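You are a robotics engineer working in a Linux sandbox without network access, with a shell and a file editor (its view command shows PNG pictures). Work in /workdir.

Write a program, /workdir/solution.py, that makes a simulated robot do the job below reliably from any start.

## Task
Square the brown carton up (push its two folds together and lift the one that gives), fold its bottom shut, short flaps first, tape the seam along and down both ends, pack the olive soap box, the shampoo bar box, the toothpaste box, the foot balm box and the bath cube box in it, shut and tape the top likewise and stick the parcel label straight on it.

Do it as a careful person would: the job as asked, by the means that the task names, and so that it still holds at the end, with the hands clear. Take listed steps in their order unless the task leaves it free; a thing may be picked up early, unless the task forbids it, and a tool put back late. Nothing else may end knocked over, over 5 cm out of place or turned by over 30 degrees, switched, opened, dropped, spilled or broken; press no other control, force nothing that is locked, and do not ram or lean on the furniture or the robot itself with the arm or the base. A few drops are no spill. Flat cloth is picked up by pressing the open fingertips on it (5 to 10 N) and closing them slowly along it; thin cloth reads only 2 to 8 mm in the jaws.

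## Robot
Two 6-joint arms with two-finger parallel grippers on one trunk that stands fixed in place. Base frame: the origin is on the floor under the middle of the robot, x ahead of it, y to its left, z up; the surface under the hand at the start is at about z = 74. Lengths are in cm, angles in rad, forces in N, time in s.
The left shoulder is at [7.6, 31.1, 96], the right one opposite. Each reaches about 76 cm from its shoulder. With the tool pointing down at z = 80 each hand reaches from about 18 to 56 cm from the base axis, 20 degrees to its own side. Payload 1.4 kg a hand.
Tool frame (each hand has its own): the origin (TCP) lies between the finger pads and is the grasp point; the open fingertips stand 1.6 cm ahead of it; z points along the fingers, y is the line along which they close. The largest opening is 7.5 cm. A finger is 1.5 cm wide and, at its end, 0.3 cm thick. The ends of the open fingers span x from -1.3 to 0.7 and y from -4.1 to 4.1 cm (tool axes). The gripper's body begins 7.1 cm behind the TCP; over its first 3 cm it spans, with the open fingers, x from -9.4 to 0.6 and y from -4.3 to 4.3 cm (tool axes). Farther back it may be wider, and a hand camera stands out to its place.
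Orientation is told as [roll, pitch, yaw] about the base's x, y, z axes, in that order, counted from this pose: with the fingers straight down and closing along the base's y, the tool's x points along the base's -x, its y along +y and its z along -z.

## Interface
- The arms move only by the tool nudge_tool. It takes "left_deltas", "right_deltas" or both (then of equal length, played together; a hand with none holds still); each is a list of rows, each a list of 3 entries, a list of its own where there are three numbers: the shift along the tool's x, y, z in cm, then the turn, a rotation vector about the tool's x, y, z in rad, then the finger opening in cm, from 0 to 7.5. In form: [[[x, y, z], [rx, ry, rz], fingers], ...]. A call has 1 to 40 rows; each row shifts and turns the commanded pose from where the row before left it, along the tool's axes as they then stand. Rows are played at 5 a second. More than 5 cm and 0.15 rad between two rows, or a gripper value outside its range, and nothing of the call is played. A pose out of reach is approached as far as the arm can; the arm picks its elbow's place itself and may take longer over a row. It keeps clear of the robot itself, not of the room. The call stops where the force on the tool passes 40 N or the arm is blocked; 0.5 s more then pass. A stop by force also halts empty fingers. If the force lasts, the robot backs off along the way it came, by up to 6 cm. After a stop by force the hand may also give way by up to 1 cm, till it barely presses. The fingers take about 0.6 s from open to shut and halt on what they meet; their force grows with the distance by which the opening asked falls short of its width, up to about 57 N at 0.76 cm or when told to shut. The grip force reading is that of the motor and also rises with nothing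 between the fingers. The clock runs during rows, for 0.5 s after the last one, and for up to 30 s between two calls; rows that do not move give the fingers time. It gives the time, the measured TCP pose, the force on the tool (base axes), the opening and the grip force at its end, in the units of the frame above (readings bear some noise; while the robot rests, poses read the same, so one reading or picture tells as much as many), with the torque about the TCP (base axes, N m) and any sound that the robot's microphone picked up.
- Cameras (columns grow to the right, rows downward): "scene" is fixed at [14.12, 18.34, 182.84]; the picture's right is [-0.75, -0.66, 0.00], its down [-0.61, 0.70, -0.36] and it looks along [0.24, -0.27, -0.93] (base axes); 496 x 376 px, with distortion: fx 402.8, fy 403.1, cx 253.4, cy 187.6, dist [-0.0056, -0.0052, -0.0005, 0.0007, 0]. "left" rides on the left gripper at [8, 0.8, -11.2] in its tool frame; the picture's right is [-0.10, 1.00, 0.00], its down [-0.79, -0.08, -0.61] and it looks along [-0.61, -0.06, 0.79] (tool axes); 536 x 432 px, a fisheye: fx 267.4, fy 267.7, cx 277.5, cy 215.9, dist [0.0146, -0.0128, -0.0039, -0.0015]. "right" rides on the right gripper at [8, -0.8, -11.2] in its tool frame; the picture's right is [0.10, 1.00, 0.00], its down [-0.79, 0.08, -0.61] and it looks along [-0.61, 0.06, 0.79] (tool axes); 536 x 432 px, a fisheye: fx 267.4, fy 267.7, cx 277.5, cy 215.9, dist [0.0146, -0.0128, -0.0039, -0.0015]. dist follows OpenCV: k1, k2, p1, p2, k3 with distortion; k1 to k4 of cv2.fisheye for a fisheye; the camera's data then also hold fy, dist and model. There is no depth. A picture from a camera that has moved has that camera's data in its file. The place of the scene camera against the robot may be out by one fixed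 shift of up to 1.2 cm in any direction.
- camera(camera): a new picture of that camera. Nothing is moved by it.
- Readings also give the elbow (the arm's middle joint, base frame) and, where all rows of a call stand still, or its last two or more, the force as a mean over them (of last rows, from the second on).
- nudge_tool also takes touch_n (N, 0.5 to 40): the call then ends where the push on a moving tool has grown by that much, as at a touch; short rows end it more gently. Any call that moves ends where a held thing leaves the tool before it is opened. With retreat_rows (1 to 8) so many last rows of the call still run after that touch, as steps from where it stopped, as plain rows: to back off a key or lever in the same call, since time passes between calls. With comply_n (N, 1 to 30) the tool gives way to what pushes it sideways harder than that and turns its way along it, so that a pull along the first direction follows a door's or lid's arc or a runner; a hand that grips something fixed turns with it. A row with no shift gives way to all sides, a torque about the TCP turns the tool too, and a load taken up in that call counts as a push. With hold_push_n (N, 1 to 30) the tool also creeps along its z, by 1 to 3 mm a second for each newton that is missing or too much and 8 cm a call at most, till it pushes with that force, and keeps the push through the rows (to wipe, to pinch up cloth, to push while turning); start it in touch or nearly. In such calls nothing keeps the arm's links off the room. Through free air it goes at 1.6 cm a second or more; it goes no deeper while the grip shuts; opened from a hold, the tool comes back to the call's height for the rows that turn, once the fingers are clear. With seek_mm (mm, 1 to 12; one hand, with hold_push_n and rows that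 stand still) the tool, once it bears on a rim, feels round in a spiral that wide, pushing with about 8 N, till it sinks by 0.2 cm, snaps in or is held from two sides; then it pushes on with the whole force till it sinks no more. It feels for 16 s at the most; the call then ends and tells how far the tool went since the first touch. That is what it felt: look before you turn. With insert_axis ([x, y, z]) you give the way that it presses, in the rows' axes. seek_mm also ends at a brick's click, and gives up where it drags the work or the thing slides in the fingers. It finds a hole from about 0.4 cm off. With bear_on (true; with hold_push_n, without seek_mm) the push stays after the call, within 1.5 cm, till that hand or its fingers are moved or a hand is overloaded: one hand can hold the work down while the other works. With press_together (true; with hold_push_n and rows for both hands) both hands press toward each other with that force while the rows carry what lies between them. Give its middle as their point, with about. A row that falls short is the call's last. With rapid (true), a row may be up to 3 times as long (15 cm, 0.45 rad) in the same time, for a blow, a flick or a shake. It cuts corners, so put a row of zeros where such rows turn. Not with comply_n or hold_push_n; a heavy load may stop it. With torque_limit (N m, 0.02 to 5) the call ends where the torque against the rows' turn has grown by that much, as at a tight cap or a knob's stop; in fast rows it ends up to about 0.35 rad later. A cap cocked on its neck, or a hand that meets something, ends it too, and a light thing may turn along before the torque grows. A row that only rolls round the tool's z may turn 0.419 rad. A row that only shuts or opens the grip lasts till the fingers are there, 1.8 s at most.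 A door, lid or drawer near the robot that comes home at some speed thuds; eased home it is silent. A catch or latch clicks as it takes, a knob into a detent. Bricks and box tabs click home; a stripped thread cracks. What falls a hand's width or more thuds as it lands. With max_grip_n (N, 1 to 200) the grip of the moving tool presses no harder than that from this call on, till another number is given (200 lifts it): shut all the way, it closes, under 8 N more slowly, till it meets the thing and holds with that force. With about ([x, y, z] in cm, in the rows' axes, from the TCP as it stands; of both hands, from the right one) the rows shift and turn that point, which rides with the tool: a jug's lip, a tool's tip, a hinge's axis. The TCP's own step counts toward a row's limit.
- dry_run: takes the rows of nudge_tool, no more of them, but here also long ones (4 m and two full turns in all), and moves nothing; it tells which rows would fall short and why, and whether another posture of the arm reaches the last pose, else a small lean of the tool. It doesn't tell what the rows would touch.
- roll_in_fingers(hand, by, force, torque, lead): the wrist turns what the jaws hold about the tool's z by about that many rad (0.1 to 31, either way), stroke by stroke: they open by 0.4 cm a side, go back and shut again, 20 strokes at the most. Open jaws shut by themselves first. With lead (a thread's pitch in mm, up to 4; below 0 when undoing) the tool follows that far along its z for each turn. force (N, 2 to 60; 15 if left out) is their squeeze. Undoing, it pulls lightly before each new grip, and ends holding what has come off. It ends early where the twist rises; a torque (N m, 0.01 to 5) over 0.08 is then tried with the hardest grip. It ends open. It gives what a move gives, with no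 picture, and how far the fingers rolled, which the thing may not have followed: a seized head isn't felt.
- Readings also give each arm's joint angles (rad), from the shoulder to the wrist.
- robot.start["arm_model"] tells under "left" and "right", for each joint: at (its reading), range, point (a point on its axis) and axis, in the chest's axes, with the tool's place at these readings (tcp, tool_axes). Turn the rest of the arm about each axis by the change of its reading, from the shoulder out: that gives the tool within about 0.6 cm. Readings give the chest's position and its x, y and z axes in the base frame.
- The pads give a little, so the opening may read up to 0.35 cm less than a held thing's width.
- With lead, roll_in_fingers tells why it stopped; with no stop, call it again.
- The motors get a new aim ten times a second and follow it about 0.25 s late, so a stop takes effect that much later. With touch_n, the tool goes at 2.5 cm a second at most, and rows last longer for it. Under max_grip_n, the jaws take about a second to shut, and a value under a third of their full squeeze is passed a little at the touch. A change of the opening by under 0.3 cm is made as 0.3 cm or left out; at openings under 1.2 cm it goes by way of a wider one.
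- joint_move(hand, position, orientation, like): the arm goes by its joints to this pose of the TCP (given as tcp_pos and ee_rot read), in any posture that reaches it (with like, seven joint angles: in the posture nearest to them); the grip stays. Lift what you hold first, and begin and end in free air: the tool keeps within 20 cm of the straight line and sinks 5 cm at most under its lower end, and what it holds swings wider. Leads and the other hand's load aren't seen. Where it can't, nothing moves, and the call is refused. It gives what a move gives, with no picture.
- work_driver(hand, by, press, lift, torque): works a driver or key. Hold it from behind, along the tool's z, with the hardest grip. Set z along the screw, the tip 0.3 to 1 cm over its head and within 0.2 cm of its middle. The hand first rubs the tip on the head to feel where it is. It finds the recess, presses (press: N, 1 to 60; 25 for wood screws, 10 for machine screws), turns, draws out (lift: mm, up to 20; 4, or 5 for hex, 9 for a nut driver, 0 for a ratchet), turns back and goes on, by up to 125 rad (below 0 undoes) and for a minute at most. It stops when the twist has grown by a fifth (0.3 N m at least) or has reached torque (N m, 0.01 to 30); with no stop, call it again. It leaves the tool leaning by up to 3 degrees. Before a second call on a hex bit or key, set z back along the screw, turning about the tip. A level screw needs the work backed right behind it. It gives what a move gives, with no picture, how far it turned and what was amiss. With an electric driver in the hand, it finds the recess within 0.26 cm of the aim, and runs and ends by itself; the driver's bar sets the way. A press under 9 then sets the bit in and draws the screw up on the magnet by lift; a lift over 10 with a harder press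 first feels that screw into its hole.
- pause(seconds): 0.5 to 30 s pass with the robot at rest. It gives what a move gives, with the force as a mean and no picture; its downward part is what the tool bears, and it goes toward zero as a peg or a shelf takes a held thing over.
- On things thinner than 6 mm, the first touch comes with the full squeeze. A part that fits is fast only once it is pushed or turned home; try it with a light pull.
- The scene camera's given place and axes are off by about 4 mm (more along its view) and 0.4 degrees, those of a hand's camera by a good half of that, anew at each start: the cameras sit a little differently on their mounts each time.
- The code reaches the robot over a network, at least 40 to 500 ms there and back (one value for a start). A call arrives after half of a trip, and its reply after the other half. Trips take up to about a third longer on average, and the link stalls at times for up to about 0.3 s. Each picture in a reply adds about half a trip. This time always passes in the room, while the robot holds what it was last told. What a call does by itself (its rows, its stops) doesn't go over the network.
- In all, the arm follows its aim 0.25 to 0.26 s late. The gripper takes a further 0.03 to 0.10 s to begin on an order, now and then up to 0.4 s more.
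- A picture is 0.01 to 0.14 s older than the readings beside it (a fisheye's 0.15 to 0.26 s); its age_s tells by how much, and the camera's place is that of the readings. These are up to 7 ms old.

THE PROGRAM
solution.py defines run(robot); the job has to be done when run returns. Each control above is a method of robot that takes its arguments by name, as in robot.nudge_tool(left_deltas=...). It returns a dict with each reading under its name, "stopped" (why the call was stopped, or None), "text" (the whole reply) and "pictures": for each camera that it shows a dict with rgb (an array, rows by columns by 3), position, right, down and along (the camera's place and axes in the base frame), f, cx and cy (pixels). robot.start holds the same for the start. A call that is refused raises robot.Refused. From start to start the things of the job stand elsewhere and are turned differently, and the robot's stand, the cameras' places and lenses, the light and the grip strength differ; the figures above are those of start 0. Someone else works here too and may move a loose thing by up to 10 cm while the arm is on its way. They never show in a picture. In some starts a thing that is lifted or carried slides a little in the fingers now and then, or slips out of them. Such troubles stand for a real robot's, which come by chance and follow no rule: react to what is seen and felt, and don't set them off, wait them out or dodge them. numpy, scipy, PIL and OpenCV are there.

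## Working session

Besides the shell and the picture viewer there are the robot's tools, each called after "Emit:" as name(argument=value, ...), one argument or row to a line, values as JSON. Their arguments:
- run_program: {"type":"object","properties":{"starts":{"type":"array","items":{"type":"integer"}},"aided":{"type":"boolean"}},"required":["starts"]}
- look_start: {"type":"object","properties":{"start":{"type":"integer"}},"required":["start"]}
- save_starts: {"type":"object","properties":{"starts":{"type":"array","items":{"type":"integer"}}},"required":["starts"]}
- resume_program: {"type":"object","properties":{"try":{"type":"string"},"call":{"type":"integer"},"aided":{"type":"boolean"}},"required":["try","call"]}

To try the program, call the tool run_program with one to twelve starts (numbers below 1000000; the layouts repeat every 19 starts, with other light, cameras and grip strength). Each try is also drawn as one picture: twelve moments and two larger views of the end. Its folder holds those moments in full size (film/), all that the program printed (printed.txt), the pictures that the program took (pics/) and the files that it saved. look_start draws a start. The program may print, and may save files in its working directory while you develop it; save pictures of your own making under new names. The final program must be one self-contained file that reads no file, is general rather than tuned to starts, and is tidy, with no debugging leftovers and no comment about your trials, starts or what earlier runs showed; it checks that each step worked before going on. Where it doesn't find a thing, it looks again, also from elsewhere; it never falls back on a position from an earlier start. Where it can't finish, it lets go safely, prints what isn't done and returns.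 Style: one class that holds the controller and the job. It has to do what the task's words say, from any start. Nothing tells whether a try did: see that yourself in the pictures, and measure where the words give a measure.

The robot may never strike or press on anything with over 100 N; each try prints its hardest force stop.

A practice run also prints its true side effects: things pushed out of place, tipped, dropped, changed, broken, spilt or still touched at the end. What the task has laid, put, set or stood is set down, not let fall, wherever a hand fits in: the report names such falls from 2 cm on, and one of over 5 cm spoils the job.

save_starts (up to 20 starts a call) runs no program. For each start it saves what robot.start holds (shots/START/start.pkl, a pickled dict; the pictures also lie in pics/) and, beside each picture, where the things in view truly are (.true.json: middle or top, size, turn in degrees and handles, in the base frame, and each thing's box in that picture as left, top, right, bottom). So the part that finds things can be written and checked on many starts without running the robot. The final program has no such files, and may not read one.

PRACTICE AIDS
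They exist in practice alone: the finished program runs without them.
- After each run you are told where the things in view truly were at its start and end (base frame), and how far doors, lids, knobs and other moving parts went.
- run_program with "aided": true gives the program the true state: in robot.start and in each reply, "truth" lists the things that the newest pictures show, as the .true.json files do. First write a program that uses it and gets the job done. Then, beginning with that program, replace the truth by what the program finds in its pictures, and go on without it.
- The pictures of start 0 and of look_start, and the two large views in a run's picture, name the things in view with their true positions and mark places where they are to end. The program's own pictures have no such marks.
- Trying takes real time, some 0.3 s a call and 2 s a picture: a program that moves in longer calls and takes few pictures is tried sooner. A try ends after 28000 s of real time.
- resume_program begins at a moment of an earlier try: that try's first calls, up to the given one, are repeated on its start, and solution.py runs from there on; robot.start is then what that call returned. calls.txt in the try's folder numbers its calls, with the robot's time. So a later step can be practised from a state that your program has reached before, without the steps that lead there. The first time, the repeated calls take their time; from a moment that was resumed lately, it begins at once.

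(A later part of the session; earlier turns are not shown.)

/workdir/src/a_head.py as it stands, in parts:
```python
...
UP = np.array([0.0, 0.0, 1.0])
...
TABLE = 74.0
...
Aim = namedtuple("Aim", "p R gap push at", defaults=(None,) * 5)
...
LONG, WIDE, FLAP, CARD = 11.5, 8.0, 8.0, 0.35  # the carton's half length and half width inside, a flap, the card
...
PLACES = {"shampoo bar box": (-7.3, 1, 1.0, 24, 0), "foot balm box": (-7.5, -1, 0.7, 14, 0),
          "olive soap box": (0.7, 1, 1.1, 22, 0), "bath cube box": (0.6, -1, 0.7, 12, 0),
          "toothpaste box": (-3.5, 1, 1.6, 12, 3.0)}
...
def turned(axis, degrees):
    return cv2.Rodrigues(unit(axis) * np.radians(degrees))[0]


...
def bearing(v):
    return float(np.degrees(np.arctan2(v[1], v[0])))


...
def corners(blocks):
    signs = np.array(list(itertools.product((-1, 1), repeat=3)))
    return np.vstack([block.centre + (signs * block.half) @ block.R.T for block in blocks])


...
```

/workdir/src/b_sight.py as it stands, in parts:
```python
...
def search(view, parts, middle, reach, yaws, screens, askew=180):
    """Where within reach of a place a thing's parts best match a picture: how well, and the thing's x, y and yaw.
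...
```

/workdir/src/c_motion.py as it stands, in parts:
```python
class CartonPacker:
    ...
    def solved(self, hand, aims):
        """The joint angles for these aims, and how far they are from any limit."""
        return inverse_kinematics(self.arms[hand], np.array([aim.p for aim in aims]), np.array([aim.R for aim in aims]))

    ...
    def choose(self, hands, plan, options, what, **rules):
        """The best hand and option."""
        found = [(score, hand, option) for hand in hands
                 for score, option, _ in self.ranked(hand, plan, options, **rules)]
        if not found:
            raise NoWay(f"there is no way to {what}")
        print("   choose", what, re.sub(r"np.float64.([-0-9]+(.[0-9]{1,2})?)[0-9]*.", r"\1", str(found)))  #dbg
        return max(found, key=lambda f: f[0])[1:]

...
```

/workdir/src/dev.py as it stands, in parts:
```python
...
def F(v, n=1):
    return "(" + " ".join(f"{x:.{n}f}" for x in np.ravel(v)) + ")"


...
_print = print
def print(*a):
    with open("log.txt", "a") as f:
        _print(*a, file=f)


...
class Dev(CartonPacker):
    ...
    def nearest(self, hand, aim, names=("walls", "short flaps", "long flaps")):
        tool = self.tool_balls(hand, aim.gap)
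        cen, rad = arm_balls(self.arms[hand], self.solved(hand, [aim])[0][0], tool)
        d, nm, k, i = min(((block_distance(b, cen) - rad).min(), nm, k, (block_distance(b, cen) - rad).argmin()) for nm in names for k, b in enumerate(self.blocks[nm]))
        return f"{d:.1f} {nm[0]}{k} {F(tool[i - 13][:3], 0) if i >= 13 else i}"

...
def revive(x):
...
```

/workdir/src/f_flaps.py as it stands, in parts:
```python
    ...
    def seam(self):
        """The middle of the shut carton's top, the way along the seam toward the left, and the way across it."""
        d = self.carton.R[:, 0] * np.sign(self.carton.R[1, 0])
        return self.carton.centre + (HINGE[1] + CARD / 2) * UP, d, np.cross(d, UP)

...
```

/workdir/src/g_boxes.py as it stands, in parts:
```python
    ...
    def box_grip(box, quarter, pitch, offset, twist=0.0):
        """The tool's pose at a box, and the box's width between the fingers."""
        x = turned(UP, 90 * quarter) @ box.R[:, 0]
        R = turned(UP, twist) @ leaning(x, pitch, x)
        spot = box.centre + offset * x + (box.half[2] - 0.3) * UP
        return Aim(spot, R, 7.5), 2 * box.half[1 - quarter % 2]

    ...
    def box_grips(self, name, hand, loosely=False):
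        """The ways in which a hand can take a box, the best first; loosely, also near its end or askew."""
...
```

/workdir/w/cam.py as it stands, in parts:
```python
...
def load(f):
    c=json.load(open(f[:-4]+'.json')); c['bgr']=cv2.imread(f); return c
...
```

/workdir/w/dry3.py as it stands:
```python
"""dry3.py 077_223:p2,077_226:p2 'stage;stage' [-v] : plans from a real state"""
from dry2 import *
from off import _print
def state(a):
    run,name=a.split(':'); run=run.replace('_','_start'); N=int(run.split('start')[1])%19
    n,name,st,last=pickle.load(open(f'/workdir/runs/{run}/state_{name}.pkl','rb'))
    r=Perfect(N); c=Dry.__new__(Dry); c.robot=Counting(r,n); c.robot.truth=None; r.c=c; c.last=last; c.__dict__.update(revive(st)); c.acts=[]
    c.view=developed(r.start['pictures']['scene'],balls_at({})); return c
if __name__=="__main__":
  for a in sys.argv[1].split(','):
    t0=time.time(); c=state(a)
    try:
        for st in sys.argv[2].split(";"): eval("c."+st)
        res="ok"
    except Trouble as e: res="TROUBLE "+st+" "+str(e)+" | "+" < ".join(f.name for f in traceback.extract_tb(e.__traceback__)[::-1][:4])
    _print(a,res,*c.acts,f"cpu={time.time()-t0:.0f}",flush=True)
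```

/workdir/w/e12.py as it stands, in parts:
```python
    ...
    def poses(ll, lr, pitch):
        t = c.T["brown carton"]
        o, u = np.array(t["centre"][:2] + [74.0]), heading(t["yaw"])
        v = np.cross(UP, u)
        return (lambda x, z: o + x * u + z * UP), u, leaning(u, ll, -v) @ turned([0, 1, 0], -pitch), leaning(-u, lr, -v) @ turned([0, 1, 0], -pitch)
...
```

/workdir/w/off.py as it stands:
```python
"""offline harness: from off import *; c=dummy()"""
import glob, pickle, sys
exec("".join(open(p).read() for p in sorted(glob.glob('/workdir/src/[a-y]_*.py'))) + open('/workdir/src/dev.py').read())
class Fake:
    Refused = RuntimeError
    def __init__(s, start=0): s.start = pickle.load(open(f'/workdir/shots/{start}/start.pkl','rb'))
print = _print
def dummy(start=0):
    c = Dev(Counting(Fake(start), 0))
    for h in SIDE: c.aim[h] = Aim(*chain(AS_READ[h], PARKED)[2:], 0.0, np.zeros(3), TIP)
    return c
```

```bash
cd /workdir; for s in 231 235 240 230 233 232; do echo "== $s"; awk '/== turn/,/== p5/' runs/080_start$s/log.txt | grep -A1 "choose pack the \(olive\|bath\)\|set olive\|set bath" | grep -v "^--" | sed 's/wall=[0-9]*//; s/choose pack the//; s/np.float64//g' | cut -c1-170 | head -12;  awk '/== turn/,/== p5/' runs/080_start$s/log.txt | tail -7 | head -6 | cut -c1-100; done
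```

```text
== 231
    olive soap box [(-1.88, 'left', ((2, -15, -2.49, 0), 0, 0))]
      clear ['-0.2 s1 (9 0 -12)', '-0.2 s1 (9 0 -12)', '-0.2 s1 (9 0 -12)', '0.9 s1 (9 0 -12)', '2.1 l0 (-1 4 -4)', '5.0 l0 (0 3 1)'] tcp (-1.8 2.7 4.0)
  T282 set olive soap box  bbf=90 fbf=90 ftf=1 lbf=94 rbf=93 ([44.0, 5.8, 79.2], -42.0, 90) 
       l: e=(-0.1 0.2 0.1) f=(-0.0 0.2 -0.2) g=5.41 
    bath cube box [(-1.79, 'left', ((0, -15, -2.6, 0), 0, 0))]
      clear ['-0.0 s1 (9 0 -12)', '-0.0 s1 (9 0 -12)', '-0.0 s1 (9 0 -12)', '1.1 s1 (9 0 -12)', '2.0 l1 (-1 -4 -4)', '5.2 l1 (0 -3 1)'] tcp (-2.0 -2.6 3.8)
  T300 set bath cube box  bbf=90 btf=-1 fbf=90 ftf=1 lbf=92 rbf=92 ([44.0, 5.8, 79.2], -42.0, 90) 
       l: e=(0.1 -0.0 0.3) f=(-0.2 -0.4 -1.0) g=4.52 
  T323 packed wall=0  ([44.0, 5.8, 79.2], -42.0, 90) 
        olive so (1.8 3.3 2.2) yaw 2 tilt 4 [74.4, 77.9]
        shampoo  (-6.2 2.7 2.3) yaw 90 tilt 1 [74.8, 77.8]
        toothpas (-2.3 2.4 5.3) yaw 0 tilt 0 [77.8, 80.9]
        foot bal (-6.3 -4.3 2.6) yaw 87 tilt 1 [74.8, 78.4]
        bath cub (1.6 -2.8 2.3) yaw 0 tilt 4 [74.4, 78.1]
== 235
    olive soap box [(-1.99, 'left', ((2, -15, 2.49, 0), 0, 0))]
      clear ['-0.4 s1 (4 0 -13)', '-0.4 s1 (4 0 -13)', '-0.2 s1 (6 0 -12)', '1.6 l0 (-1 5 -6)', '2.1 l0 (-1 4 -4)', '5.0 l0 (0 3 1)'] tcp (3.2 2.7 4.0)
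  T306 set olive soap box  bbf=90 btf=-1 fbf=90 ftf=1 lbf=95 ltf=-1 ([45.7, 5.8, 79.2], -42.0, 90) 
       l: e=(0.1 0.2 2.1) f=(4.3 -0.0 -9.0) g=5.38 
    bath cube box [(-2.00, 'left', ((0, -15, 2.6, 0), 0, 0))]
      clear ['-0.4 s1 (4 0 -13)', '-0.4 s1 (4 0 -13)', '-0.1 s1 (6 0 -12)', '1.2 l1 (-1 -4 -6)', '2.0 l1 (-1 -4 -4)', '5.2 l1 (0 -3 1)'] tcp (3.2 -2.6 3.8)
  T324 set bath cube box  bbf=90 btf=-1 fbf=90 ftf=1 lbf=91 ltf=-2 ([45.7, 5.8, 79.2], -42.0, 90) 
       l: e=(-0.1 0.1 2.0) f=(0.8 -3.7 -9.5) g=4.52 
  T348 packed wall=0  ([45.7, 5.8, 79.2], -42.0, 90) 
        olive so (0.1 3.7 2.1) yaw -6 tilt 3 [74.4, 77.8]
        shampoo  (-8.1 3.9 2.2) yaw 88 tilt 0 [74.7, 77.7]
        toothpas (-4.0 3.5 5.2) yaw -1 tilt 0 [77.7, 80.8]
        foot bal (-7.4 -3.1 2.5) yaw 87 tilt 0 [74.7, 78.3]
        bath cub (0.1 -2.9 2.2) yaw -2 tilt 3 [74.4, 78.0]
== 240
    olive soap box [(-1.99, 'left', ((0, -15, 2.49, 0), 0, 0))]
      clear ['-0.4 s1 (4 0 -13)', '-0.4 s1 (4 0 -13)', '-0.3 s1 (6 0 -12)', '1.6 l0 (-1 5 -6)', '2.1 l0 (-1 4 -4)', '5.0 l0 (0 3 1)'] tcp (3.2 2.7 4.0)
  T303 set olive soap box  bbf=90 btf=-1 fbf=90 ftf=1 lbf=95 ltf=-2 ([43.9, 6.3, 79.2], -42.0, 90) 
       l: e=(0.2 0.2 2.1) f=(4.3 -0.1 -9.1) g=5.41 
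    olive soap box [(-1.99, 'left', ((0, -15, 2.49, 0), 0, 0))]
      clear ['-0.4 s1 (4 0 -13)', '-0.4 s1 (4 0 -13)', '-0.3 s1 (6 0 -12)', '1.6 l0 (-1 5 -6)', '2.1 l0 (-1 4 -4)', '5.0 l0 (0 3 1)'] tcp (3.2 2.7 4.0)
  T326 set olive soap box  bbf=90 btf=-1 fbf=90 ftf=1 lbf=95 ltf=-2 ([43.9, 6.3, 79.2], -42.0, 90) 
       l: e=(0.1 0.1 2.1) f=(4.7 0.2 -9.2) g=5.41 
    olive soap box [(-1.99, 'left', ((0, -15, 2.49, 0), 0, 0))]
      clear ['-0.4 s1 (4 0 -13)', '-0.4 s1 (4 0 -13)', '-0.2 s1 (6 0 -12)', '1.6 l0 (-1 5 -6)', '2.1 l0 (-1 4 -4)', '5.0 l0 (0 3 1)'] tcp (3.2 2.7 4.0)
  T349 set olive soap box  bbf=90 btf=-1 fbf=90 ftf=1 lbf=95 ltf=-1 ([43.9, 6.3, 79.2], -42.0, 90) 
       l: e=(-0.1 0.1 2.1) f=(5.1 0.4 -9.4) g=5.41 
  T414 packed wall=0  ([43.9, 6.3, 79.2], -42.0, 90) 
        olive so (2.6 2.8 2.1) yaw -6 tilt 3 [74.4, 77.9]
        shampoo  (-5.8 3.2 2.2) yaw -90 tilt 0 [74.7, 77.7]
        toothpas (-1.9 2.8 5.2) yaw 0 tilt 0 [77.7, 80.8]
        foot bal (-5.1 -3.9 2.5) yaw 88 tilt 0 [74.7, 78.3]
        bath cub (2.2 -3.3 2.2) yaw -3 tilt 3 [74.4, 78.0]
== 230
    olive soap box [(-1.99, 'left', ((0, -15, 2.49, 0), 0, 0))]
      clear ['-0.4 s1 (4 0 -13)', '-0.4 s1 (4 0 -13)', '-0.3 s1 (6 0 -12)', '1.6 l0 (-1 5 -6)', '2.1 l0 (-1 4 -4)', '5.0 l0 (0 3 1)'] tcp (3.2 2.7 4.0)
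  T284 set olive soap box  bbf=90 fbf=90 ftf=1 lbf=96 ltf=-1 rbf=93 ([45.0, 6.0, 79.2], -41.0, 90) 
       l: e=(-0.1 0.1 2.1) f=(4.6 0.2 -8.9) g=5.38 
    bath cube box [(-1.99, 'left', ((2, -15, 2.6, 0), 0, 0))]
      clear ['-0.4 s1 (4 0 -13)', '-0.4 s1 (4 0 -13)', '-0.1 s1 (6 0 -12)', '1.2 l1 (-1 -4 -6)', '2.0 l1 (-1 -4 -4)', '5.2 l1 (0 -3 1)'] tcp (3.2 -2.6 3.8)
  T311 set bath cube box  bbf=90 fbf=90 ftf=1 lbf=92 ltf=-1 rbf=92 ([45.0, 6.0, 79.2], -41.0, 90) 
       l: e=(0.1 -0.0 2.2) f=(1.3 -4.1 -10.2) g=4.52 
    bath cube box [(-1.99, 'left', ((2, -15, 2.6, 0), 0, 0))]
      clear ['-0.4 s1 (4 0 -13)', '-0.4 s1 (4 0 -13)', '-0.1 s1 (6 0 -12)', '1.2 l1 (-1 -4 -6)', '2.0 l1 (-1 -4 -4)', '5.2 l1 (0 -3 1)'] tcp (3.2 -2.6 3.8)
  T334 set bath cube box  bbf=90 fbf=90 ftf=1 lbf=92 ltf=-3 rbf=92 ([45.0, 6.0, 79.2], -41.0, 90) 
       l: e=(-0.3 -0.0 2.0) f=(1.6 -3.7 -9.7) g=4.52 
  T358 packed wall=0  ([45.0, 6.0, 79.2], -41.0, 90) 
        olive so (1.4 3.2 2.1) yaw -4 tilt 3 [74.4, 77.9]
        shampoo  (-6.7 3.7 2.2) yaw 0 tilt 0 [74.7, 77.7]
        toothpas (-2.9 3.3 5.2) yaw 0 tilt 0 [77.7, 80.8]
        foot bal (-6.7 -3.3 2.5) yaw -2 tilt 0 [74.7, 78.3]
        bath cub (1.1 -3.3 2.2) yaw 0 tilt 3 [74.4, 78.0]
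== 233
    olive soap box [(-1.99, 'left', ((0, -15, 2.49, 0), 0, 0))]
      clear ['-0.4 s1 (4 0 -13)', '-0.4 s1 (4 0 -13)', '-0.3 s1 (6 0 -12)', '1.6 l0 (-1 5 -6)', '2.1 l0 (-1 4 -4)', '5.0 l0 (0 3 1)'] tcp (3.2 2.7 4.0)
  T328 set olive soap box  bbf=91 btf=-1 fbf=91 ftf=1 lbf=96 ltf=-1 rbf=94 ([44.8, 5.7, 79.2], -42.0, 90) 
       l: e=(0.3 -0.4 2.1) f=(5.0 -0.2 -9.2) g=5.4 
    olive soap box [(-1.99, 'left', ((0, -15, 2.49, 0), 0, 0))]
      clear ['-0.4 s1 (4 0 -13)', '-0.4 s1 (4 0 -13)', '-0.3 s1 (6 0 -12)', '1.6 l0 (-1 5 -6)', '2.1 l0 (-1 4 -4)', '5.0 l0 (0 3 1)'] tcp (3.2 2.7 4.0)
  T351 set olive soap box  bbf=91 btf=-1 fbf=91 ftf=1 lbf=96 ltf=-2 rbf=94 ([44.8, 5.7, 79.2], -42.0, 90) 
       l: e=(-0.1 -0.1 2.0) f=(4.9 0.1 -8.9) g=5.4 
    bath cube box [(-2.14, 'left', ((2, -15, 2.6, 0), 0, 0))]
      clear ['-0.4 s1 (4 0 -13)', '-0.4 s1 (4 0 -13)', '-0.1 s1 (6 0 -12)', '1.2 l1 (-1 -4 -6)', '2.0 l1 (-1 -4 -4)', '5.2 l1 (0 -3 1)'] tcp (3.2 -2.6 3.8)
  T369 set bath cube box  bbf=90 btf=-1 fbf=90 ftf=1 lbf=93 ltf=-2 rbf=93 ([44.8, 5.7, 79.2], -42.0, 90) 
       l: e=(0.0 -0.1 1.9) f=(1.4 -3.7 -9.3) g=4.5 
  T393 packed wall=0  ([44.8, 5.7, 79.2], -42.0, 90) 
        olive so (1.0 2.7 2.2) yaw -2 tilt 5 [74.4, 78.1]
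        shampoo  (-7.2 3.3 2.4) yaw -89 tilt 2 [74.8, 78.0]
        toothpas (-3.4 2.8 5.4) yaw 0 tilt 0 [77.9, 81.0]
        foot bal (-7.6 -3.9 2.7) yaw -2 tilt 2 [74.8, 78.5]
        bath cub (0.8 -3.3 2.3) yaw -1 tilt 5 [74.4, 78.3]
== 232
    olive soap box [(-1.88, 'left', ((0, -15, -2.49, 0), 0, 0))]
      clear ['-0.2 s1 (9 0 -12)', '-0.2 s1 (9 0 -12)', '-0.2 s1 (9 0 -12)', '0.9 s1 (9 0 -12)', '2.1 l0 (-1 4 -4)', '5.0 l0 (0 3 1)'] tcp (-1.8 2.7 4.0)
    olive soap box [(-1.88, 'left', ((0, -15, -2.49, 0), 0, 0))]
      clear ['-0.2 s1 (9 0 -12)', '-0.2 s1 (9 0 -12)', '-0.2 s1 (9 0 -12)', '0.9 s1 (9 0 -12)', '2.1 l0 (-1 4 -4)', '5.0 l0 (0 3 1)'] tcp (-1.8 2.7 4.0)
    olive soap box [(-1.88, 'left', ((0, -15, -2.49, 0), 0, 0))]
      clear ['-0.2 s1 (9 0 -12)', '-0.2 s1 (9 0 -12)', '-0.2 s1 (9 0 -12)', '0.9 s1 (9 0 -12)', '2.1 l0 (-1 4 -4)', '5.0 l0 (0 3 1)'] tcp (-1.8 2.7 4.0)
    olive soap box [(-1.88, 'left', ((0, -15, -2.49, 0), 0, 0))]
      clear ['-0.2 s1 (9 0 -12)', '-0.2 s1 (9 0 -12)', '-0.2 s1 (9 0 -12)', '0.9 s1 (9 0 -12)', '2.1 l0 (-1 4 -4)', '5.0 l0 (0 3 1)'] tcp (-1.8 2.7 4.0)
    olive soap box [(-1.88, 'left', ((0, -15, -2.49, 0), 0, 0))]
      clear ['-0.2 s1 (9 0 -12)', '-0.2 s1 (9 0 -12)', '-0.2 s1 (9 0 -12)', '0.9 s1 (9 0 -12)', '2.1 l0 (-1 4 -4)', '5.0 l0 (0 3 1)'] tcp (-1.8 2.7 4.0)
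   find[350h] olive s 0.00/0.40/(-0.5) (54 32 -179) err (2.7 -0.3 11.1)
   find[350h] olive s 0.64/0.81/(-1.2) (56 31 80) err (4.3 -1.4 90.0)
      top 1 (0.24 0.13)
   SEE[354] (39.6 0.3 79.3) yaw -41 sh 90 fl (-0 4 -0 -2) agree 0.94 sup 0.71 (1.12) | err (0.4 -0.3
   changed 0.0
!! TROUBLE p3 354 the olive soap box has been moved | None | confirm < pick < pack < pack_box
```

```bash
cd /workdir/w; cat > /tmp/t.py <<'EOF'
from dry3 import *
from off import _print
for st in ("080_235:p2","077_223:p2"):
  c=state(st); name="olive soap box"; hand="left"; box=c.blocks[name][0]
  _print(st, F(c.carton.centre), round(bearing(c.carton.R[:,0])), F(c.poses[name]), [o[:3] for s,o,_ in c.box_grips(name,hand)][:12])
  along, side, inner, roll, height = PLACES[name]
  _, d, across = c.seam()
  floor = np.array([*c.carton.centre[:2], TABLE + 2 * CARD + height])
  def setting(grip, tilt, up, share=1.0, back=0.0):
    aim, width = c.box_grip(box, *grip[:3])
    lying = turned(UP, bearing(d) - bearing(box.R[:, 0]) - 90 * grip[0])
    turn = turned(d, -side * roll * share) @ turned(across, tilt) @ lying
    low = ((corners([box]) - box.centre) @ turn[2]).min()
    aside = side * (inner + width / 2) * across
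    centre = floor + (along - back) * d + share * aside * np.cos(np.radians(1.6 * roll)) + (up - low) * UP
    return Aim(centre + turn @ (aim.p - box.centre), turn @ aim.R, width + 1.1)
  for pitch in (-20,-15,-10,-5,0):
    for off in (-2.5,-1.2):
      aims=[setting((0,pitch,off),0,*s) for s in ((0.5,), (2, 1), (4.5, 1), (7.5, 0.75), (10.5, 0.5), (19.3, 0.3))]
      _print(pitch,off,F(c.solved(hand,aims)[1],2),[c.nearest(hand,a) for a in aims[:4]])
EOF
PYTHONPATH=.:$PYTHONPATH python3 /tmp/t.py
```

```text
080_235:p2 (39.6 0.1 79.3) -41 (40.0 49.0 -30.8) [(2, -20, 0), (2, -25, 0), (2, -15, 0), (2, -30, 0), (2, -10, 0), (2, -35, 0), (2, -5, 0), (2, -40, 0), (2, 0, 0), (2, -45, 0), (2, 5, 0), (2, -50, 0)]
-20 -2.5 (0.81 0.81 0.81 0.84 0.79 0.40) ['-1.0 s1 (9 0 -12)', '-1.0 s1 (9 0 -12)', '-1.0 s1 (9 0 -12)', '-0.4 s1 (9 0 -12)']
-20 -1.2 (0.81 0.81 0.81 0.84 0.83 0.50) ['-1.7 s1 (9 0 -12)', '-1.7 s1 (9 0 -12)', '-1.7 s1 (9 0 -12)', '-0.6 s1 (9 0 -12)']
-15 -2.5 (0.81 0.80 0.75 0.68 0.58 0.20) ['-0.2 s1 (9 0 -12)', '-0.2 s1 (9 0 -12)', '-0.2 s1 (9 0 -12)', '0.9 s1 (9 0 -12)']
-15 -1.2 (0.81 0.81 0.81 0.78 0.68 0.32) ['-1.5 s1 (9 0 -12)', '-1.5 s1 (9 0 -12)', '-1.5 s1 (9 0 -12)', '0.4 s1 (9 0 -12)']
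-10 -2.5 (0.60 0.58 0.54 0.47 0.38 0.01) ['0.0 s0 12', '0.6 s1 (9 0 -12)', '0.6 s1 (9 0 -12)', '1.6 l0 (-1 5 -6)']
-10 -1.2 (0.73 0.71 0.66 0.59 0.50 0.13) ['-0.7 s1 (9 0 -12)', '-0.7 s1 (9 0 -12)', '-0.7 s1 (9 0 -12)', '1.5 s1 (9 0 -12)']
-5 -2.5 (0.39 0.37 0.32 0.26 0.18 -0.16) ['-1.1 s0 12', '0.4 s0 12', '0.9 s0 (-8 3 -8)', '1.1 s0 (-8 -3 -8)']
-5 -1.2 (0.52 0.50 0.45 0.39 0.30 -0.17) ['-0.8 s0 12', '0.2 s1 (9 0 -12)', '0.4 s1 (9 0 -12)', '1.6 l0 (-1 5 -6)']
0 -2.5 (0.18 0.16 0.12 0.07 -0.07 -0.33) ['-1.6 s0 12', '-0.3 s0 12', '0.2 s0 (-8 3 -8)', '0.3 s0 (-8 -3 -8)']
0 -1.2 (0.31 0.29 0.25 0.19 0.11 -0.23) ['-2.0 s0 12', '-0.5 s0 12', '1.5 w1 (-1 3 1)', '1.5 s0 (-8 -3 -8)']
077_223:p2 (41.1 1.3 79.3) -41 (31.7 45.7 -147.1) [(0, -20, 0), (0, -25, 0), (0, -15, 0), (0, -10, 0), (0, -5, 0), (0, 0, 0), (0, 5, 0), (0, 10, 0), (0, 15, 0), (0, -20, np.float64(-2.4999999999999996)), (0, -25, np.float64(-2.4999999999999996)), (0, -15, np.float64(-2.4999999999999996))]
-20 -2.5 (0.82 0.82 0.82 0.81 0.70 0.31) ['-1.0 s1 (9 0 -12)', '-1.0 s1 (9 0 -12)', '-1.0 s1 (9 0 -12)', '-0.4 s1 (9 0 -12)']
-20 -1.2 (0.82 0.82 0.82 0.85 0.74 0.40) ['-1.7 s1 (9 0 -12)', '-1.7 s1 (9 0 -12)', '-1.7 s1 (9 0 -12)', '-0.6 s1 (9 0 -12)']
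-15 -2.5 (0.74 0.72 0.67 0.59 0.49 0.12) ['-0.2 s1 (9 0 -12)', '-0.2 s1 (9 0 -12)', '-0.2 s1 (9 0 -12)', '0.9 s1 (9 0 -12)']
-15 -1.2 (0.82 0.82 0.79 0.69 0.58 0.22) ['-1.5 s1 (9 0 -12)', '-1.5 s1 (9 0 -12)', '-1.5 s1 (9 0 -12)', '0.4 s1 (9 0 -12)']
-10 -2.5 (0.52 0.50 0.45 0.38 0.28 -0.15) ['0.1 s0 12', '0.6 s1 (9 0 -12)', '0.6 s1 (9 0 -12)', '1.6 l0 (-1 5 -6)']
-10 -1.2 (0.65 0.63 0.58 0.50 0.41 -0.03) ['-0.7 s1 (9 0 -12)', '-0.7 s1 (9 0 -12)', '-0.7 s1 (9 0 -12)', '1.5 s1 (9 0 -12)']
-5 -2.5 (0.30 0.28 0.24 0.17 0.09 -0.25) ['-0.9 s0 12', '0.6 s0 12', '0.9 s0 (-8 3 -8)', '1.1 s0 (-8 -3 -8)']
-5 -1.2 (0.43 0.41 0.37 0.30 0.21 -0.23) ['-0.7 s0 12', '0.2 s1 (9 0 -12)', '0.4 s1 (9 0 -12)', '1.6 l0 (-1 5 -6)']
0 -2.5 (0.09 0.08 0.04 -0.08 -0.13 -0.43) ['-1.5 s0 12', '-0.1 s0 12', '0.2 s0 (-8 3 -8)', '0.4 s0 (-8 -3 -8)']
0 -1.2 (0.22 0.20 0.16 0.10 -0.04 -0.31) ['-1.9 s0 12', '-0.4 s0 12', '1.5 w1 (0 3 1)', '1.5 s0 (-8 -3 -8)']
```

```bash
cd /workdir; for s in 239 242; do echo "== $s"; grep "find\[.*\(gun\|feeder\|leaflet\|flat\)" runs/080_start$s/log.txt | head -9 | cut -c1-130; done; grep "calibrate\|offsets" runs/080_start242/log.txt | head -40 | cut -c1-150
```

```text
== 239
   find[2s] leaflet 0.47/0.74/(0.0) (67 8 3) at (67.3 8.5 2.7)
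   find[2s] feeder 0.59/0.85/(0.0) (67 -28 -5) err (1.2 -0.5 0.2)
   find[2s] gun 0.71/1.00/(-0.0) (45 -40 17) at (44.5 -39.8 17.1)
   find[2s] flat 0.80/0.98/(-0.0) (41 -7 -108) err (1.3 -0.6 0.5)
   find[49s] feeder 0.63/0.85/(0.0) (67 -28 -5) err (1.2 -0.5 0.2)
   find[49s] gun 0.76/1.00/(-0.0) (45 -40 17) at (44.5 -39.8 17.1)
   find[49s] flat 0.84/0.98/(-0.0) (41 -7 -108) err (1.3 -0.6 0.5)
   find[50s] flat 0.84/0.98/(-0.0) (41 -7 -108) err (1.3 -0.6 0.4)
   find[51s] gun 0.00/1.00/(-0.0) (45 -40 17) at (44.5 -39.8 17.1)
== 242
   find[2s] leaflet 0.38/0.07/(0.0) (72 10 10) at (71.8 10.0 9.9)
   find[2s] gun 0.61/0.90/(0.0) (41 -47 -1) at (41.4 -47.3 -1.3)
   find[4h] flat 0.42/0.31/(-0.1) (39 -30 -66) err (6.9 -14.7 -3.7)
   find[6h] flat 0.29/0.13/(0.1) (40 -31 -72) err (7.7 -16.4 -9.6)
   find[10h] flat 0.39/0.16/(-0.4) (38 -24 -124) err (5.9 -9.0 -62.2)
   find[14h] flat 0.79/0.87/(-0.4) (31 -16 -62) err (-1.6 -0.8 0.1)
   find[42s] leaflet 0.37/0.07/(0.0) (72 10 9) at (72.3 10.3 9.4)
   find[42s] feeder 0.32/0.58/(0.0) (28 17 1) err (-34.3 52.4 4.4)
   find[42s] gun 0.63/0.89/(0.0) (41 -47 -1) at (41.4 -47.3 -1.2)
   calibrate left (-1.7 -0.7 -0.4 0.7 -0.2 3.0) (0.43) 450
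   calibrate left (-1.6 -0.6 -0.5 1.3 -1.1 2.3) (0.47) 377
   calibrate left (-1.8 -0.9 -0.5 1.2 -0.4 2.9) (0.49) 442
   calibrate left (-2.1 -0.5 -1.0 -0.4 -0.4 3.5) (0.49) 463
   calibrate left (-1.6 -0.8 -0.5 0.9 -0.4 2.7) (0.59) 285
   calibrate left (-1.9 -0.9 -0.5 1.5 -1.4 2.3) (0.59) 290
   calibrate left (-0.3 -1.5 -1.9 -1.6 3.4 1.9) (0.37) 457
   calibrate left (-1.8 -0.9 -0.5 1.9 0.1 2.9) (0.58) 379
   calibrate left (1.4 0.2 -1.2 -1.4 7.5 2.0) (0.64) 357
   calibrate left (-0.5 -0.5 -0.3 -1.1 0.8 1.5) (0.52) 396
   calibrate left (-0.4 -1.2 -1.6 -1.9 -2.6 -0.6) (0.43) 437
!! TROUBLE survey 36 the left hand's camera does not show the things as they are expected | None | calibrate < survey < attempt
   calibrate left (-2.4 -1.2 -0.2 -0.2 -4.0 3.0) (0.74) 280
   calibrate left (-0.2 -0.4 0.2 -0.5 0.2 -0.3) (0.97) 187
   calibrate left (0.1 0.0 -0.1 0.4 -0.2 0.3) (0.78) 360
   calibrate left (0.1 -0.0 -0.1 1.3 -0.1 -0.5) (0.78) 304
   calibrate left (-0.1 0.1 0.0 0.4 -0.3 1.0) (0.77) 303
   calibrate left (-0.0 -0.0 -0.2 -0.4 -0.0 0.1) (0.97) 178
   calibrate left (-0.8 0.3 1.6 0.7 0.1 0.6) (0.65) 284
   calibrate left (-0.3 -0.4 0.6 1.3 0.3 1.1) (0.78) 287
   calibrate left (0.0 -0.3 -0.0 -0.1 0.0 0.4) (0.68) 359
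   calibrate left (0.1 -0.0 -0.0 0.4 0.2 1.1) (0.85) 306
   calibrate left (-0.3 -0.1 0.4 -0.5 -0.2 0.2) (0.81) 296
   offsets (-1.6 -0.3 0.1 -0.4 1.0 1.2 -3.2 -0.6 -0.8 0.3 -0.0 0.4) misses (1.9 2.4 1.4 3.0 2.3 1.6 4.7 3.8 1.6 3.0 2.8)
   calibrate right (-1.4 -0.9 -0.4 1.4 -5.4 3.5) (0.69) 415
   calibrate right (0.2 -0.4 0.7 -0.5 0.1 -0.1) (0.75) 295
   calibrate right (0.5 -0.5 0.1 -1.4 1.3 -0.7) (0.81) 133
   calibrate right (0.1 1.0 0.1 0.6 2.0 -1.6) (0.97) 88
   calibrate right (0.3 0.8 0.1 -0.3 1.4 0.0) (0.70) 377
   calibrate right (0.4 0.6 -0.9 -0.7 -1.9 -0.9) (0.85) 297
   calibrate right (-0.4 -0.2 -0.5 1.4 -2.6 1.6) (0.79) 373
   calibrate right (-0.0 -0.2 -0.0 -1.1 -0.2 -1.1) (0.98) 109
   calibrate right (-0.6 -0.2 -0.6 1.5 -0.8 -0.2) (0.81) 293
   calibrate right (-0.1 -0.2 -0.0 0.7 -0.5 -0.3) (0.74) 225
   calibrate right (0.8 1.2 -0.8 -0.8 -1.0 -0.3) (0.78) 308
   offsets (1.6 -1.0 1.3 -1.3 0.4 -0.3 -1.3 -0.7 0.6 -0.8 0.7 0.2) misses (4.6 3.7 3.6 2.3 3.7 4.6 4.6 3.1 2.7 1.7 4.9)
```

View /workdir/runs/080_start242/film.png

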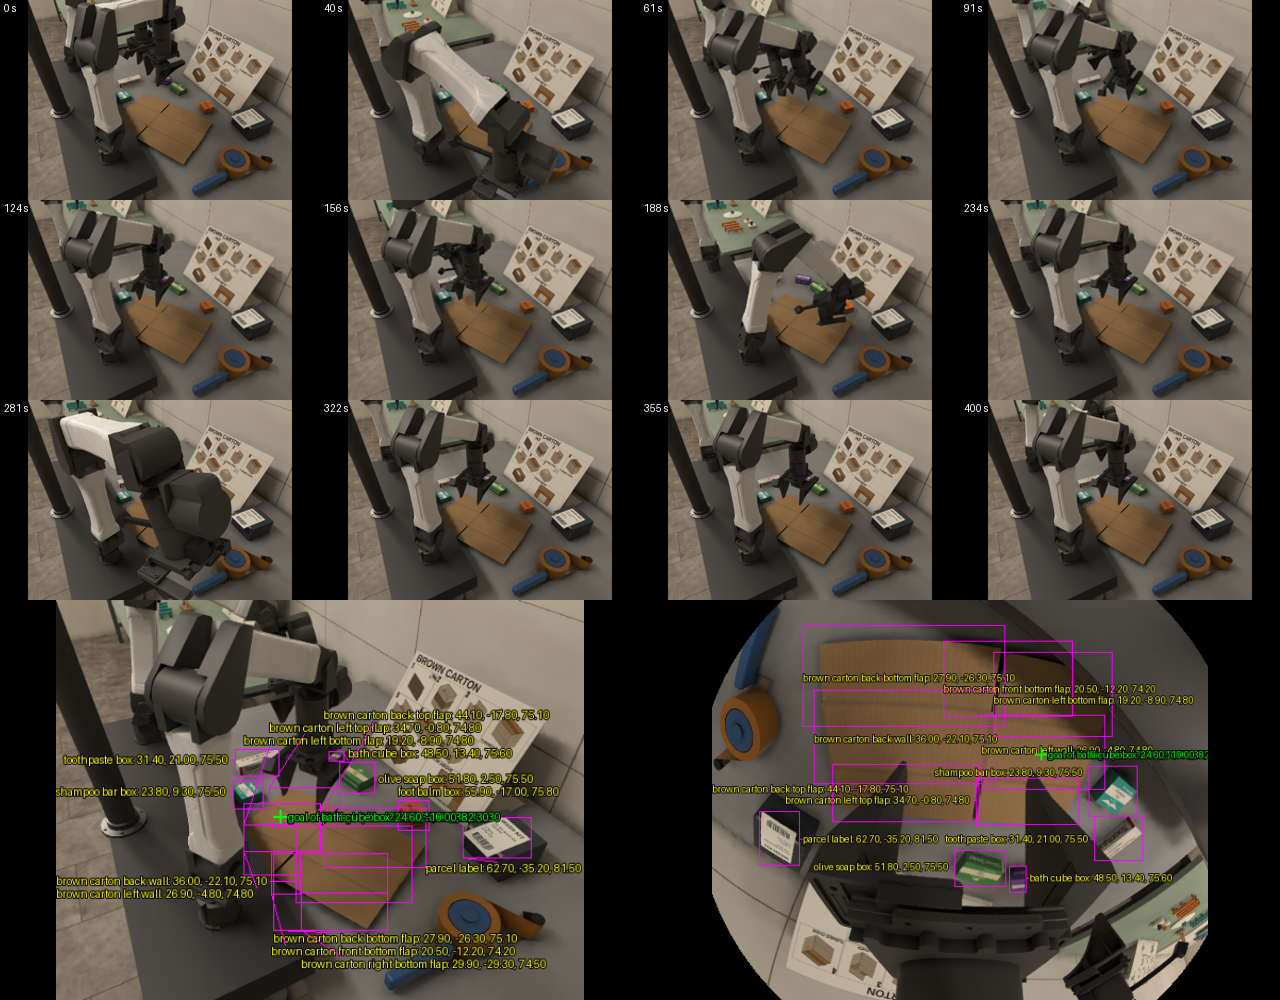

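```bash
cd /workdir; python3 - <<'EOF'
import glob, json, re, numpy as np
rows={}
for f in glob.glob("runs/0[7-8]*_start*/pics/*_scene.json")+glob.glob("shots/*/pics/*scene.json")+glob.glob("shots/*/*scene.json"):
    m=re.search(r"start(\d+)/|shots/(\d+)/",f); s=int(m.group(1) or m.group(2))
    if s not in rows:
        j=json.load(open(f)); rows[s]=j
print(len(rows), list(rows[0].keys()) if 0 in rows else "")
for s in sorted(rows):
    j=rows[s]; print(s, np.round(j["position"]).astype(int).tolist(), np.round(j["along"],2).tolist(), round(j["f"]), end=" | ")
EOF
ls runs/080_start242/pics | head -5; ls shots
```

```text
55 ['position', 'right', 'down', 'along', 'f', 'cx', 'cy', 'fy', 'dist', 'model', 'age_s']
0 [14, 18, 183] [0.24, -0.27, -0.93] 403 | 1 [19, 3, 188] [0.11, 0.0, -0.99] 395 | 2 [29, 41, 183] [0.15, -0.3, -0.94] 427 | 3 [18, -4, 187] [0.15, 0.07, -0.99] 376 | 4 [28, -6, 181] [0.11, 0.04, -0.99] 352 | 5 [27, -31, 187] [0.18, 0.24, -0.95] 401 | 6 [28, 24, 188] [0.19, -0.24, -0.95] 412 | 7 [3, 36, 209] [0.24, -0.22, -0.95] 498 | 8 [12, 14, 189] [0.23, -0.2, -0.95] 422 | 9 [22, 3, 184] [0.2, -0.02, -0.98] 476 | 10 [34, 21, 177] [0.15, -0.26, -0.95] 372 | 11 [5, 36, 212] [0.31, -0.16, -0.94] 506 | 12 [21, 11, 186] [0.14, -0.02, -0.99] 410 | 13 [25, 32, 183] [0.19, -0.3, -0.94] 406 | 14 [13, 14, 188] [0.22, -0.08, -0.97] 392 | 15 [29, 14, 182] [0.07, -0.12, -0.99] 340 | 16 [31, -27, 181] [0.18, 0.34, -0.92] 419 | 17 [27, 31, 182] [0.17, -0.32, -0.93] 443 | 18 [15, -7, 187] [0.13, 0.03, -0.99] 422 | 190 [27, -65, 156] [0.2, 0.6, -0.77] 388 | 191 [18, 14, 186] [0.13, -0.16, -0.98] 356 | 192 [33, 22, 181] [0.09, -0.1, -0.99] 326 | 193 [18, 12, 189] [0.17, 0.02, -0.98] 355 | 194 [25, 31, 182] [0.12, -0.31, -0.94] 423 | 195 [20, 24, 187] [0.24, -0.28, -0.93] 413 |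 196 [27, 15, 183] [0.24, -0.18, -0.95] 426 | 197 [18, -13, 179] [0.23, 0.12, -0.97] 418 | 199 [16, -71, 145] [0.38, 0.68, -0.62] 459 | 200 [31, 19, 189] [0.12, -0.15, -0.98] 324 | 203 [18, 20, 184] [0.3, -0.18, -0.94] 466 | 207 [28, -34, 175] [0.21, 0.3, -0.93] 462 | 209 [15, 23, 177] [0.26, -0.28, -0.92] 404 | 211 [17, 23, 183] [0.2, -0.16, -0.97] 362 | 214 [31, 27, 181] [0.14, -0.31, -0.94] 374 | 215 [24, -24, 181] [0.25, 0.2, -0.95] 437 | 217 [15, -20, 184] [0.2, 0.15, -0.97] 412 | 218 [22, -55, 163] [0.3, 0.56, -0.77] 452 | 219 [34, -2, 188] [0.12, 0.06, -0.99] 376 | 222 [9, -8, 180] [0.35, 0.11, -0.93] 372 | 223 [16, 11, 189] [0.16, -0.02, -0.99] 404 | 225 [31, 19, 186] [0.21, -0.05, -0.98] 460 | 226 [16, 33, 182] [0.27, -0.32, -0.91] 478 | 227 [14, -11, 187] [0.15, 0.03, -0.99] 395 | 229 [-1, -21, 179] [0.36, 0.12, -0.93] 426 | 230 [13, 48, 210] [0.25, -0.3, -0.92] 506 | 231 [21, -9, 187] [0.12, 0.15, -0.98] 326 | 232 [28, 17, 179] [0.11, -0.2, -0.97] 386 | 233 [30, -11, 187] [0.16, 0.02, -0.99] 423 | 235 [19, -32, 175] [0.21, 0.32, -0.93] 464 | 236 [15, -13, 185] [0.18, 0.02, -0.98] 394 | 238 [35, -16, 182] [0.17, 0.11, -0.98] 417 | 239 [21, 12, 185] [0.18, 0.03, -0.98] 420 | 240 [5, 13, 182] [0.3, -0.03, -0.95] 445 | 242 [1, -75, 146] [0.35, 0.67, -0.65] 407 | 246 [4, 14, 183] [0.31, -0.24, -0.92] 506 | 000_left.json
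000_left.png
000_right.json
000_right.png
000_scene.json
0
1
10
11
12
13
14
15
16
17
18
2
3
4
5
6
7
8
9
```

```bash
cd /workdir; ls runs/080_start242/pics | grep scene.png | head -4; python3 - <<'EOF'
import cv2, numpy as np, glob
ims=[]
for s in ("080_start242","075_start199","077_start218","075_start190"):
    f=sorted(glob.glob(f"runs/{s}/pics/*_scene.png"))[1]
    ims.append(cv2.resize(cv2.imread(f),(496,376)))
cv2.imwrite("w/m.png", np.vstack([np.hstack(ims[:2]),np.hstack(ims[2:])]))
EOF
```

```text
000_scene.png
002_scene.png
054_scene.png
113_scene.png
```

View /workdir/w/m.png

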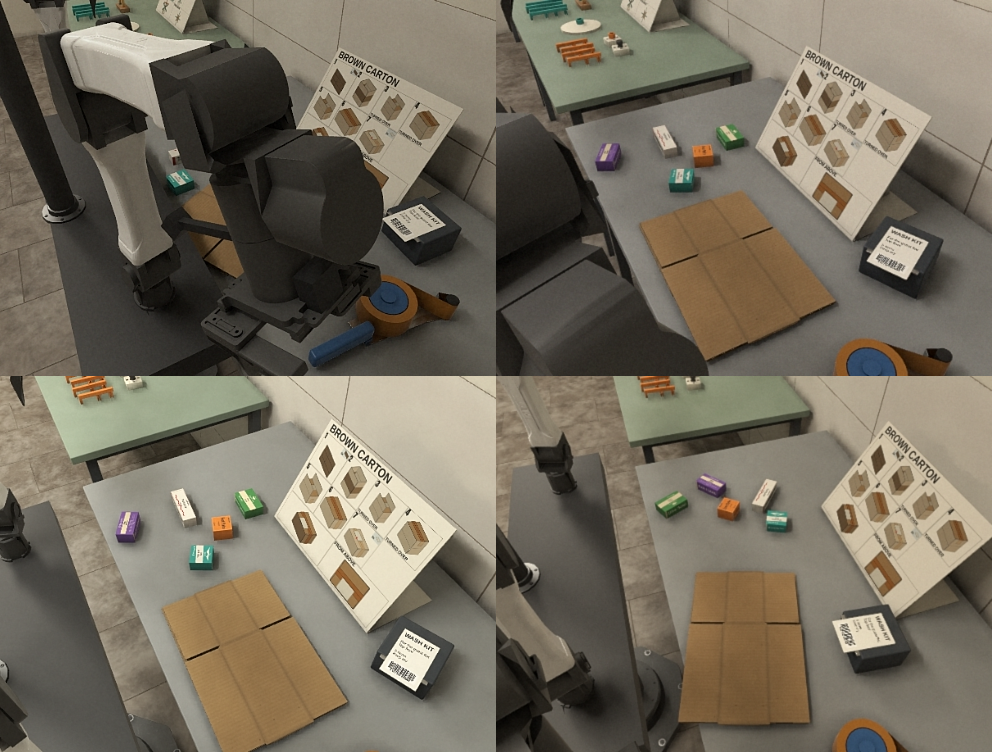

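```bash
cd /workdir; sed -n 1,187p src/b_sight.py | grep -n "def \|^[A-Z]" ; grep -n "def table_outline" -A26 src/b_sight.py; grep -n "def in_sight" -A22 src/b_sight.py; cd w; cat > /tmp/t.py <<'EOF'
from dry3 import *
from off import _print
import glob
for f in sorted(glob.glob("../runs/0[78][70]_start*/state_survey.pkl"), key=lambda f:int(f.split("start")[1].split("/")[0])%19):
    n,name,st,last=pickle.load(open(f,'rb')); st=revive(st)
    s=int(f.split("start")[1].split("/")[0]); L=st["poses"].get("leaflet")
    if L is None: _print(s,"no leaflet"); continue
    T=st["table"][:,0]; loc=(np.c_[T,np.zeros(len(T))]-[*L[:2],0])@turned(UP,L[2])
    _print(s%19,s,F(L,0),"x",F([loc[:,0].min(),loc[:,0].max()],0),"y",F([loc[:,1].min(),loc[:,1].max()],0),"gun",F(st["poses"]["gun"],0), "margin %.0f"%cv2.pointPolygonTest(st["table"],tuple(map(float,st["poses"]["gun"][:2])),True))
EOF
PYTHONPATH=.:$PYTHONPATH python3 /tmp/t.py
```

```text
5:View = namedtuple("View", "tint light position R lens balls")
6:TINTS = {"card": (0.21, -0.32), "tape": (0.42, -0.60), "handle": (-0.30, 0.32), "olive soap box": (-0.38, -0.41),
8:SHEET = Block(np.array([8.6, 0.0, 86.1]), turned([0, 1, 0], 35.6), np.array([0.1, 21.0, 14.85]))  # the leaflet
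11:def developed(picture, balls):
26:def through_lens(lens, local):
39:def project(view, points):
43:def sight_lines(view, pixels):
53:def at_height(view, pixels, z):
58:def sampled(image, pixels, outside=0.0):
62:def likeness(view, colour):
83:def first_hits(blocks, eye, lines):
96:def in_sight(view, points, screens=()):
107:def visible_edges(view, blocks, colours, screens):
133:def placed(blocks, owners, places):
138:Fit = namedtuple("Fit", "values covariance support count")
141:def fit_edges(model, colours, mean, spread, screens=(), folds=0.5, rounds=5):
179:def level_block(x, y, z, size, yaw=0.0):
183:def moved(blocks, x, y, yaw, z=0.0):
264:def table_outline(view, known):
265-    """The corners of what shows of the table, or is known to lie on it."""
266-    grey = (np.abs(cv2.GaussianBlur(view.tint, (0, 0), 1.5)).max(-1) < 0.035) & (np.abs(view.light + 0.13) < 0.35)
267-    shade, seen = from_above(view, grey, TABLE, (45, -10), 70, ())
268-    regions = ndimage.label(ndimage.binary_opening(shade * seen > 0.5, iterations=5))[0]
269-    largest = regions == 1 + np.bincount(regions.ravel())[1:].argmax()
270-    return cv2.convexHull(np.float32([*np.argwhere(largest)[:, ::-1] / 3 + [45 - 70, -10 - 70], *known]))
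271-
272-
273-def shadow_of(view, blocks):
274-    """The pixels of the scene camera that these blocks cover."""
275-    mask = np.zeros(view.light.shape, np.uint8)
276-    for outline_ in project(view, corners(blocks)).reshape(-1, 8, 2):
277-        cv2.fillConvexPoly(mask, cv2.convexHull(np.int32(8 * outline_)), 1, shift=3)
278-    return mask
279-
280-
281-def card_evidence(view, others):
282-    """For each pixel of the scene camera: 1 where it shows the carton, -1 where it does not, 0 where there is no telling."""
283-    hidden = cv2.dilate(shadow_of(view, others), np.ones((5, 5), np.uint8))
284-    for pixel, ball in zip(project(view, view.balls[:, :3]), view.balls):
285-        size = view.lens[0][0] * ball[3] / max((ball[:3] - view.position) @ view.R[:, 2], 10)
286-        cv2.circle(hidden, tuple(np.int32(pixel).tolist()), int(size), 1, -1)
287-    coloured = np.clip(np.linalg.norm(view.tint, axis=-1) / 0.1 - 2.2, 0, 1)
288-    return np.float32(2 * np.maximum(likeness(view, "card"), 0.75 * coloured) - 1) * (1 - hidden)
289-
290-
96:def in_sight(view, points, screens=()):
97-    """Which points lie in the picture and are hidden neither by the arms nor by these blocks."""
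98-    pixels, off = project(view, points), points - view.position
99-    far, size = np.linalg.norm(off, axis=1), np.array(view.light.shape[::-1])
100-    seen = (pixels > 3).all(1) & (pixels < size - 4).all(1) & (off @ view.R[:, 2] > 0.45 * far)
101-    centres, radii = view.balls[:, :3] - view.position, view.balls[:, 3]
102-    ahead = unit(off) @ centres.T
103-    seen &= ~((ahead > 0) & (ahead < far[:, None]) & (dot(centres, centres) - ahead ** 2 < radii ** 2)).any(1)
104-    return seen & (first_hits(screens, view.position, unit(off))[0] > far - 0.3) if len(screens) else seen
105-
106-
107-def visible_edges(view, blocks, colours, screens):
108-    """Points on the edges that show: their blocks, their places in them, the way across each edge in the picture,
109-    and whether that way leads out of the block's colour."""
110-    owners, places, ways = [], [], []
111-    for owner, block in enumerate(blocks):
112-        step = 5 * np.linalg.norm(block.centre - view.position) / view.lens[0][0]
113-        for axis in np.flatnonzero(block.half > 0.3 * step):
114-            count = int(min(2 * block.half[axis] / step + 2, 24))
115-            grid = np.meshgrid(*(np.linspace(-1, 1, 2 * count + 1)[1::2] if k == axis else (-1, 1) for k in range(3)))
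116-            places.append(np.stack(grid, -1).reshape(-1, 3))
117-            owners += [owner] * 4 * count
118-            ways += [block.R[:, axis]] * 4 * count
0 209 (77 -9 -2) x (-53 25) y (-72 60) gun (51 -56 -5) margin 24
1 229 (65 -6 -2) x (-48 28) y (-65 62) gun (36 -45 22) margin 7
2 230 (76 7 -1) x (-51 24) y (-83 54) gun (47 -39 9) margin 22
2 211 (75 7 -0) x (-51 24) y (-82 53) gun (47 -39 10) margin 22
3 231 (67 2 -1) x (-51 35) y (-82 58) gun (37 -48 22) margin 17
4 232 (74 -1 4) x (-53 27) y (-76 53) gun (49 -54 15) margin 13
5 214 (77 -3 0) x (-51 23) y (-76 54) gun (49 -48 16) margin 23
5 233 (77 -3 -0) x (-52 22) y (-70 55) gun (48 -47 16) margin 23
6 215 (74 1 -0) x (-49 24) y (-50 55) gun (45 -49 8) margin -0
7 235 (65 3 -0) x (-50 23) y (-60 57) gun (36 -43 10) margin -0
8 236 (63 -3 -1) x (-48 27) y (-75 60) gun (35 -45 -1) margin 20
8 217 (64 -3 -1) x (-48 25) y (-65 59) gun (36 -45 -1) margin 0
9 218 (71 1 -0) x (-45 29) y (-53 58) gun (48 -49 12) margin -0
10 219 (83 -8 -1) x (-52 25) y (-71 59) gun (54 -54 10) margin 16
10 238 (80 -8 -1) x (-51 22) y (-68 58) gun (51 -54 10) margin 15
11 239 (67 8 3) x (-46 27) y (-55 53) gun (45 -40 17) margin -0
12 240 (67 -1 -2) x (-50 26) y (-61 57) gun (37 -44 14) margin 6
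13 222 (76 1 -3) x (-53 29) y (-71 58) gun (56 -53 7) margin 13
14 223 (64 -5 3) x (-51 28) y (-65 63) gun (42 -47 -1) margin 15
242 no leaflet
16 225 (81 8 2) x (-51 28) y (-71 52) gun (54 -49 5) margin 1
17 226 (76 -4 -1) x (-51 22) y (-77 58) gun (47 -49 10) margin 22
18 227 (60 -12 -1) x (-49 24) y (-62 59) gun (31 -58 10) margin 10
18 246 (60 -12 0) x (-45 25) y (-68 58) gun (31 -58 10) margin 16
```

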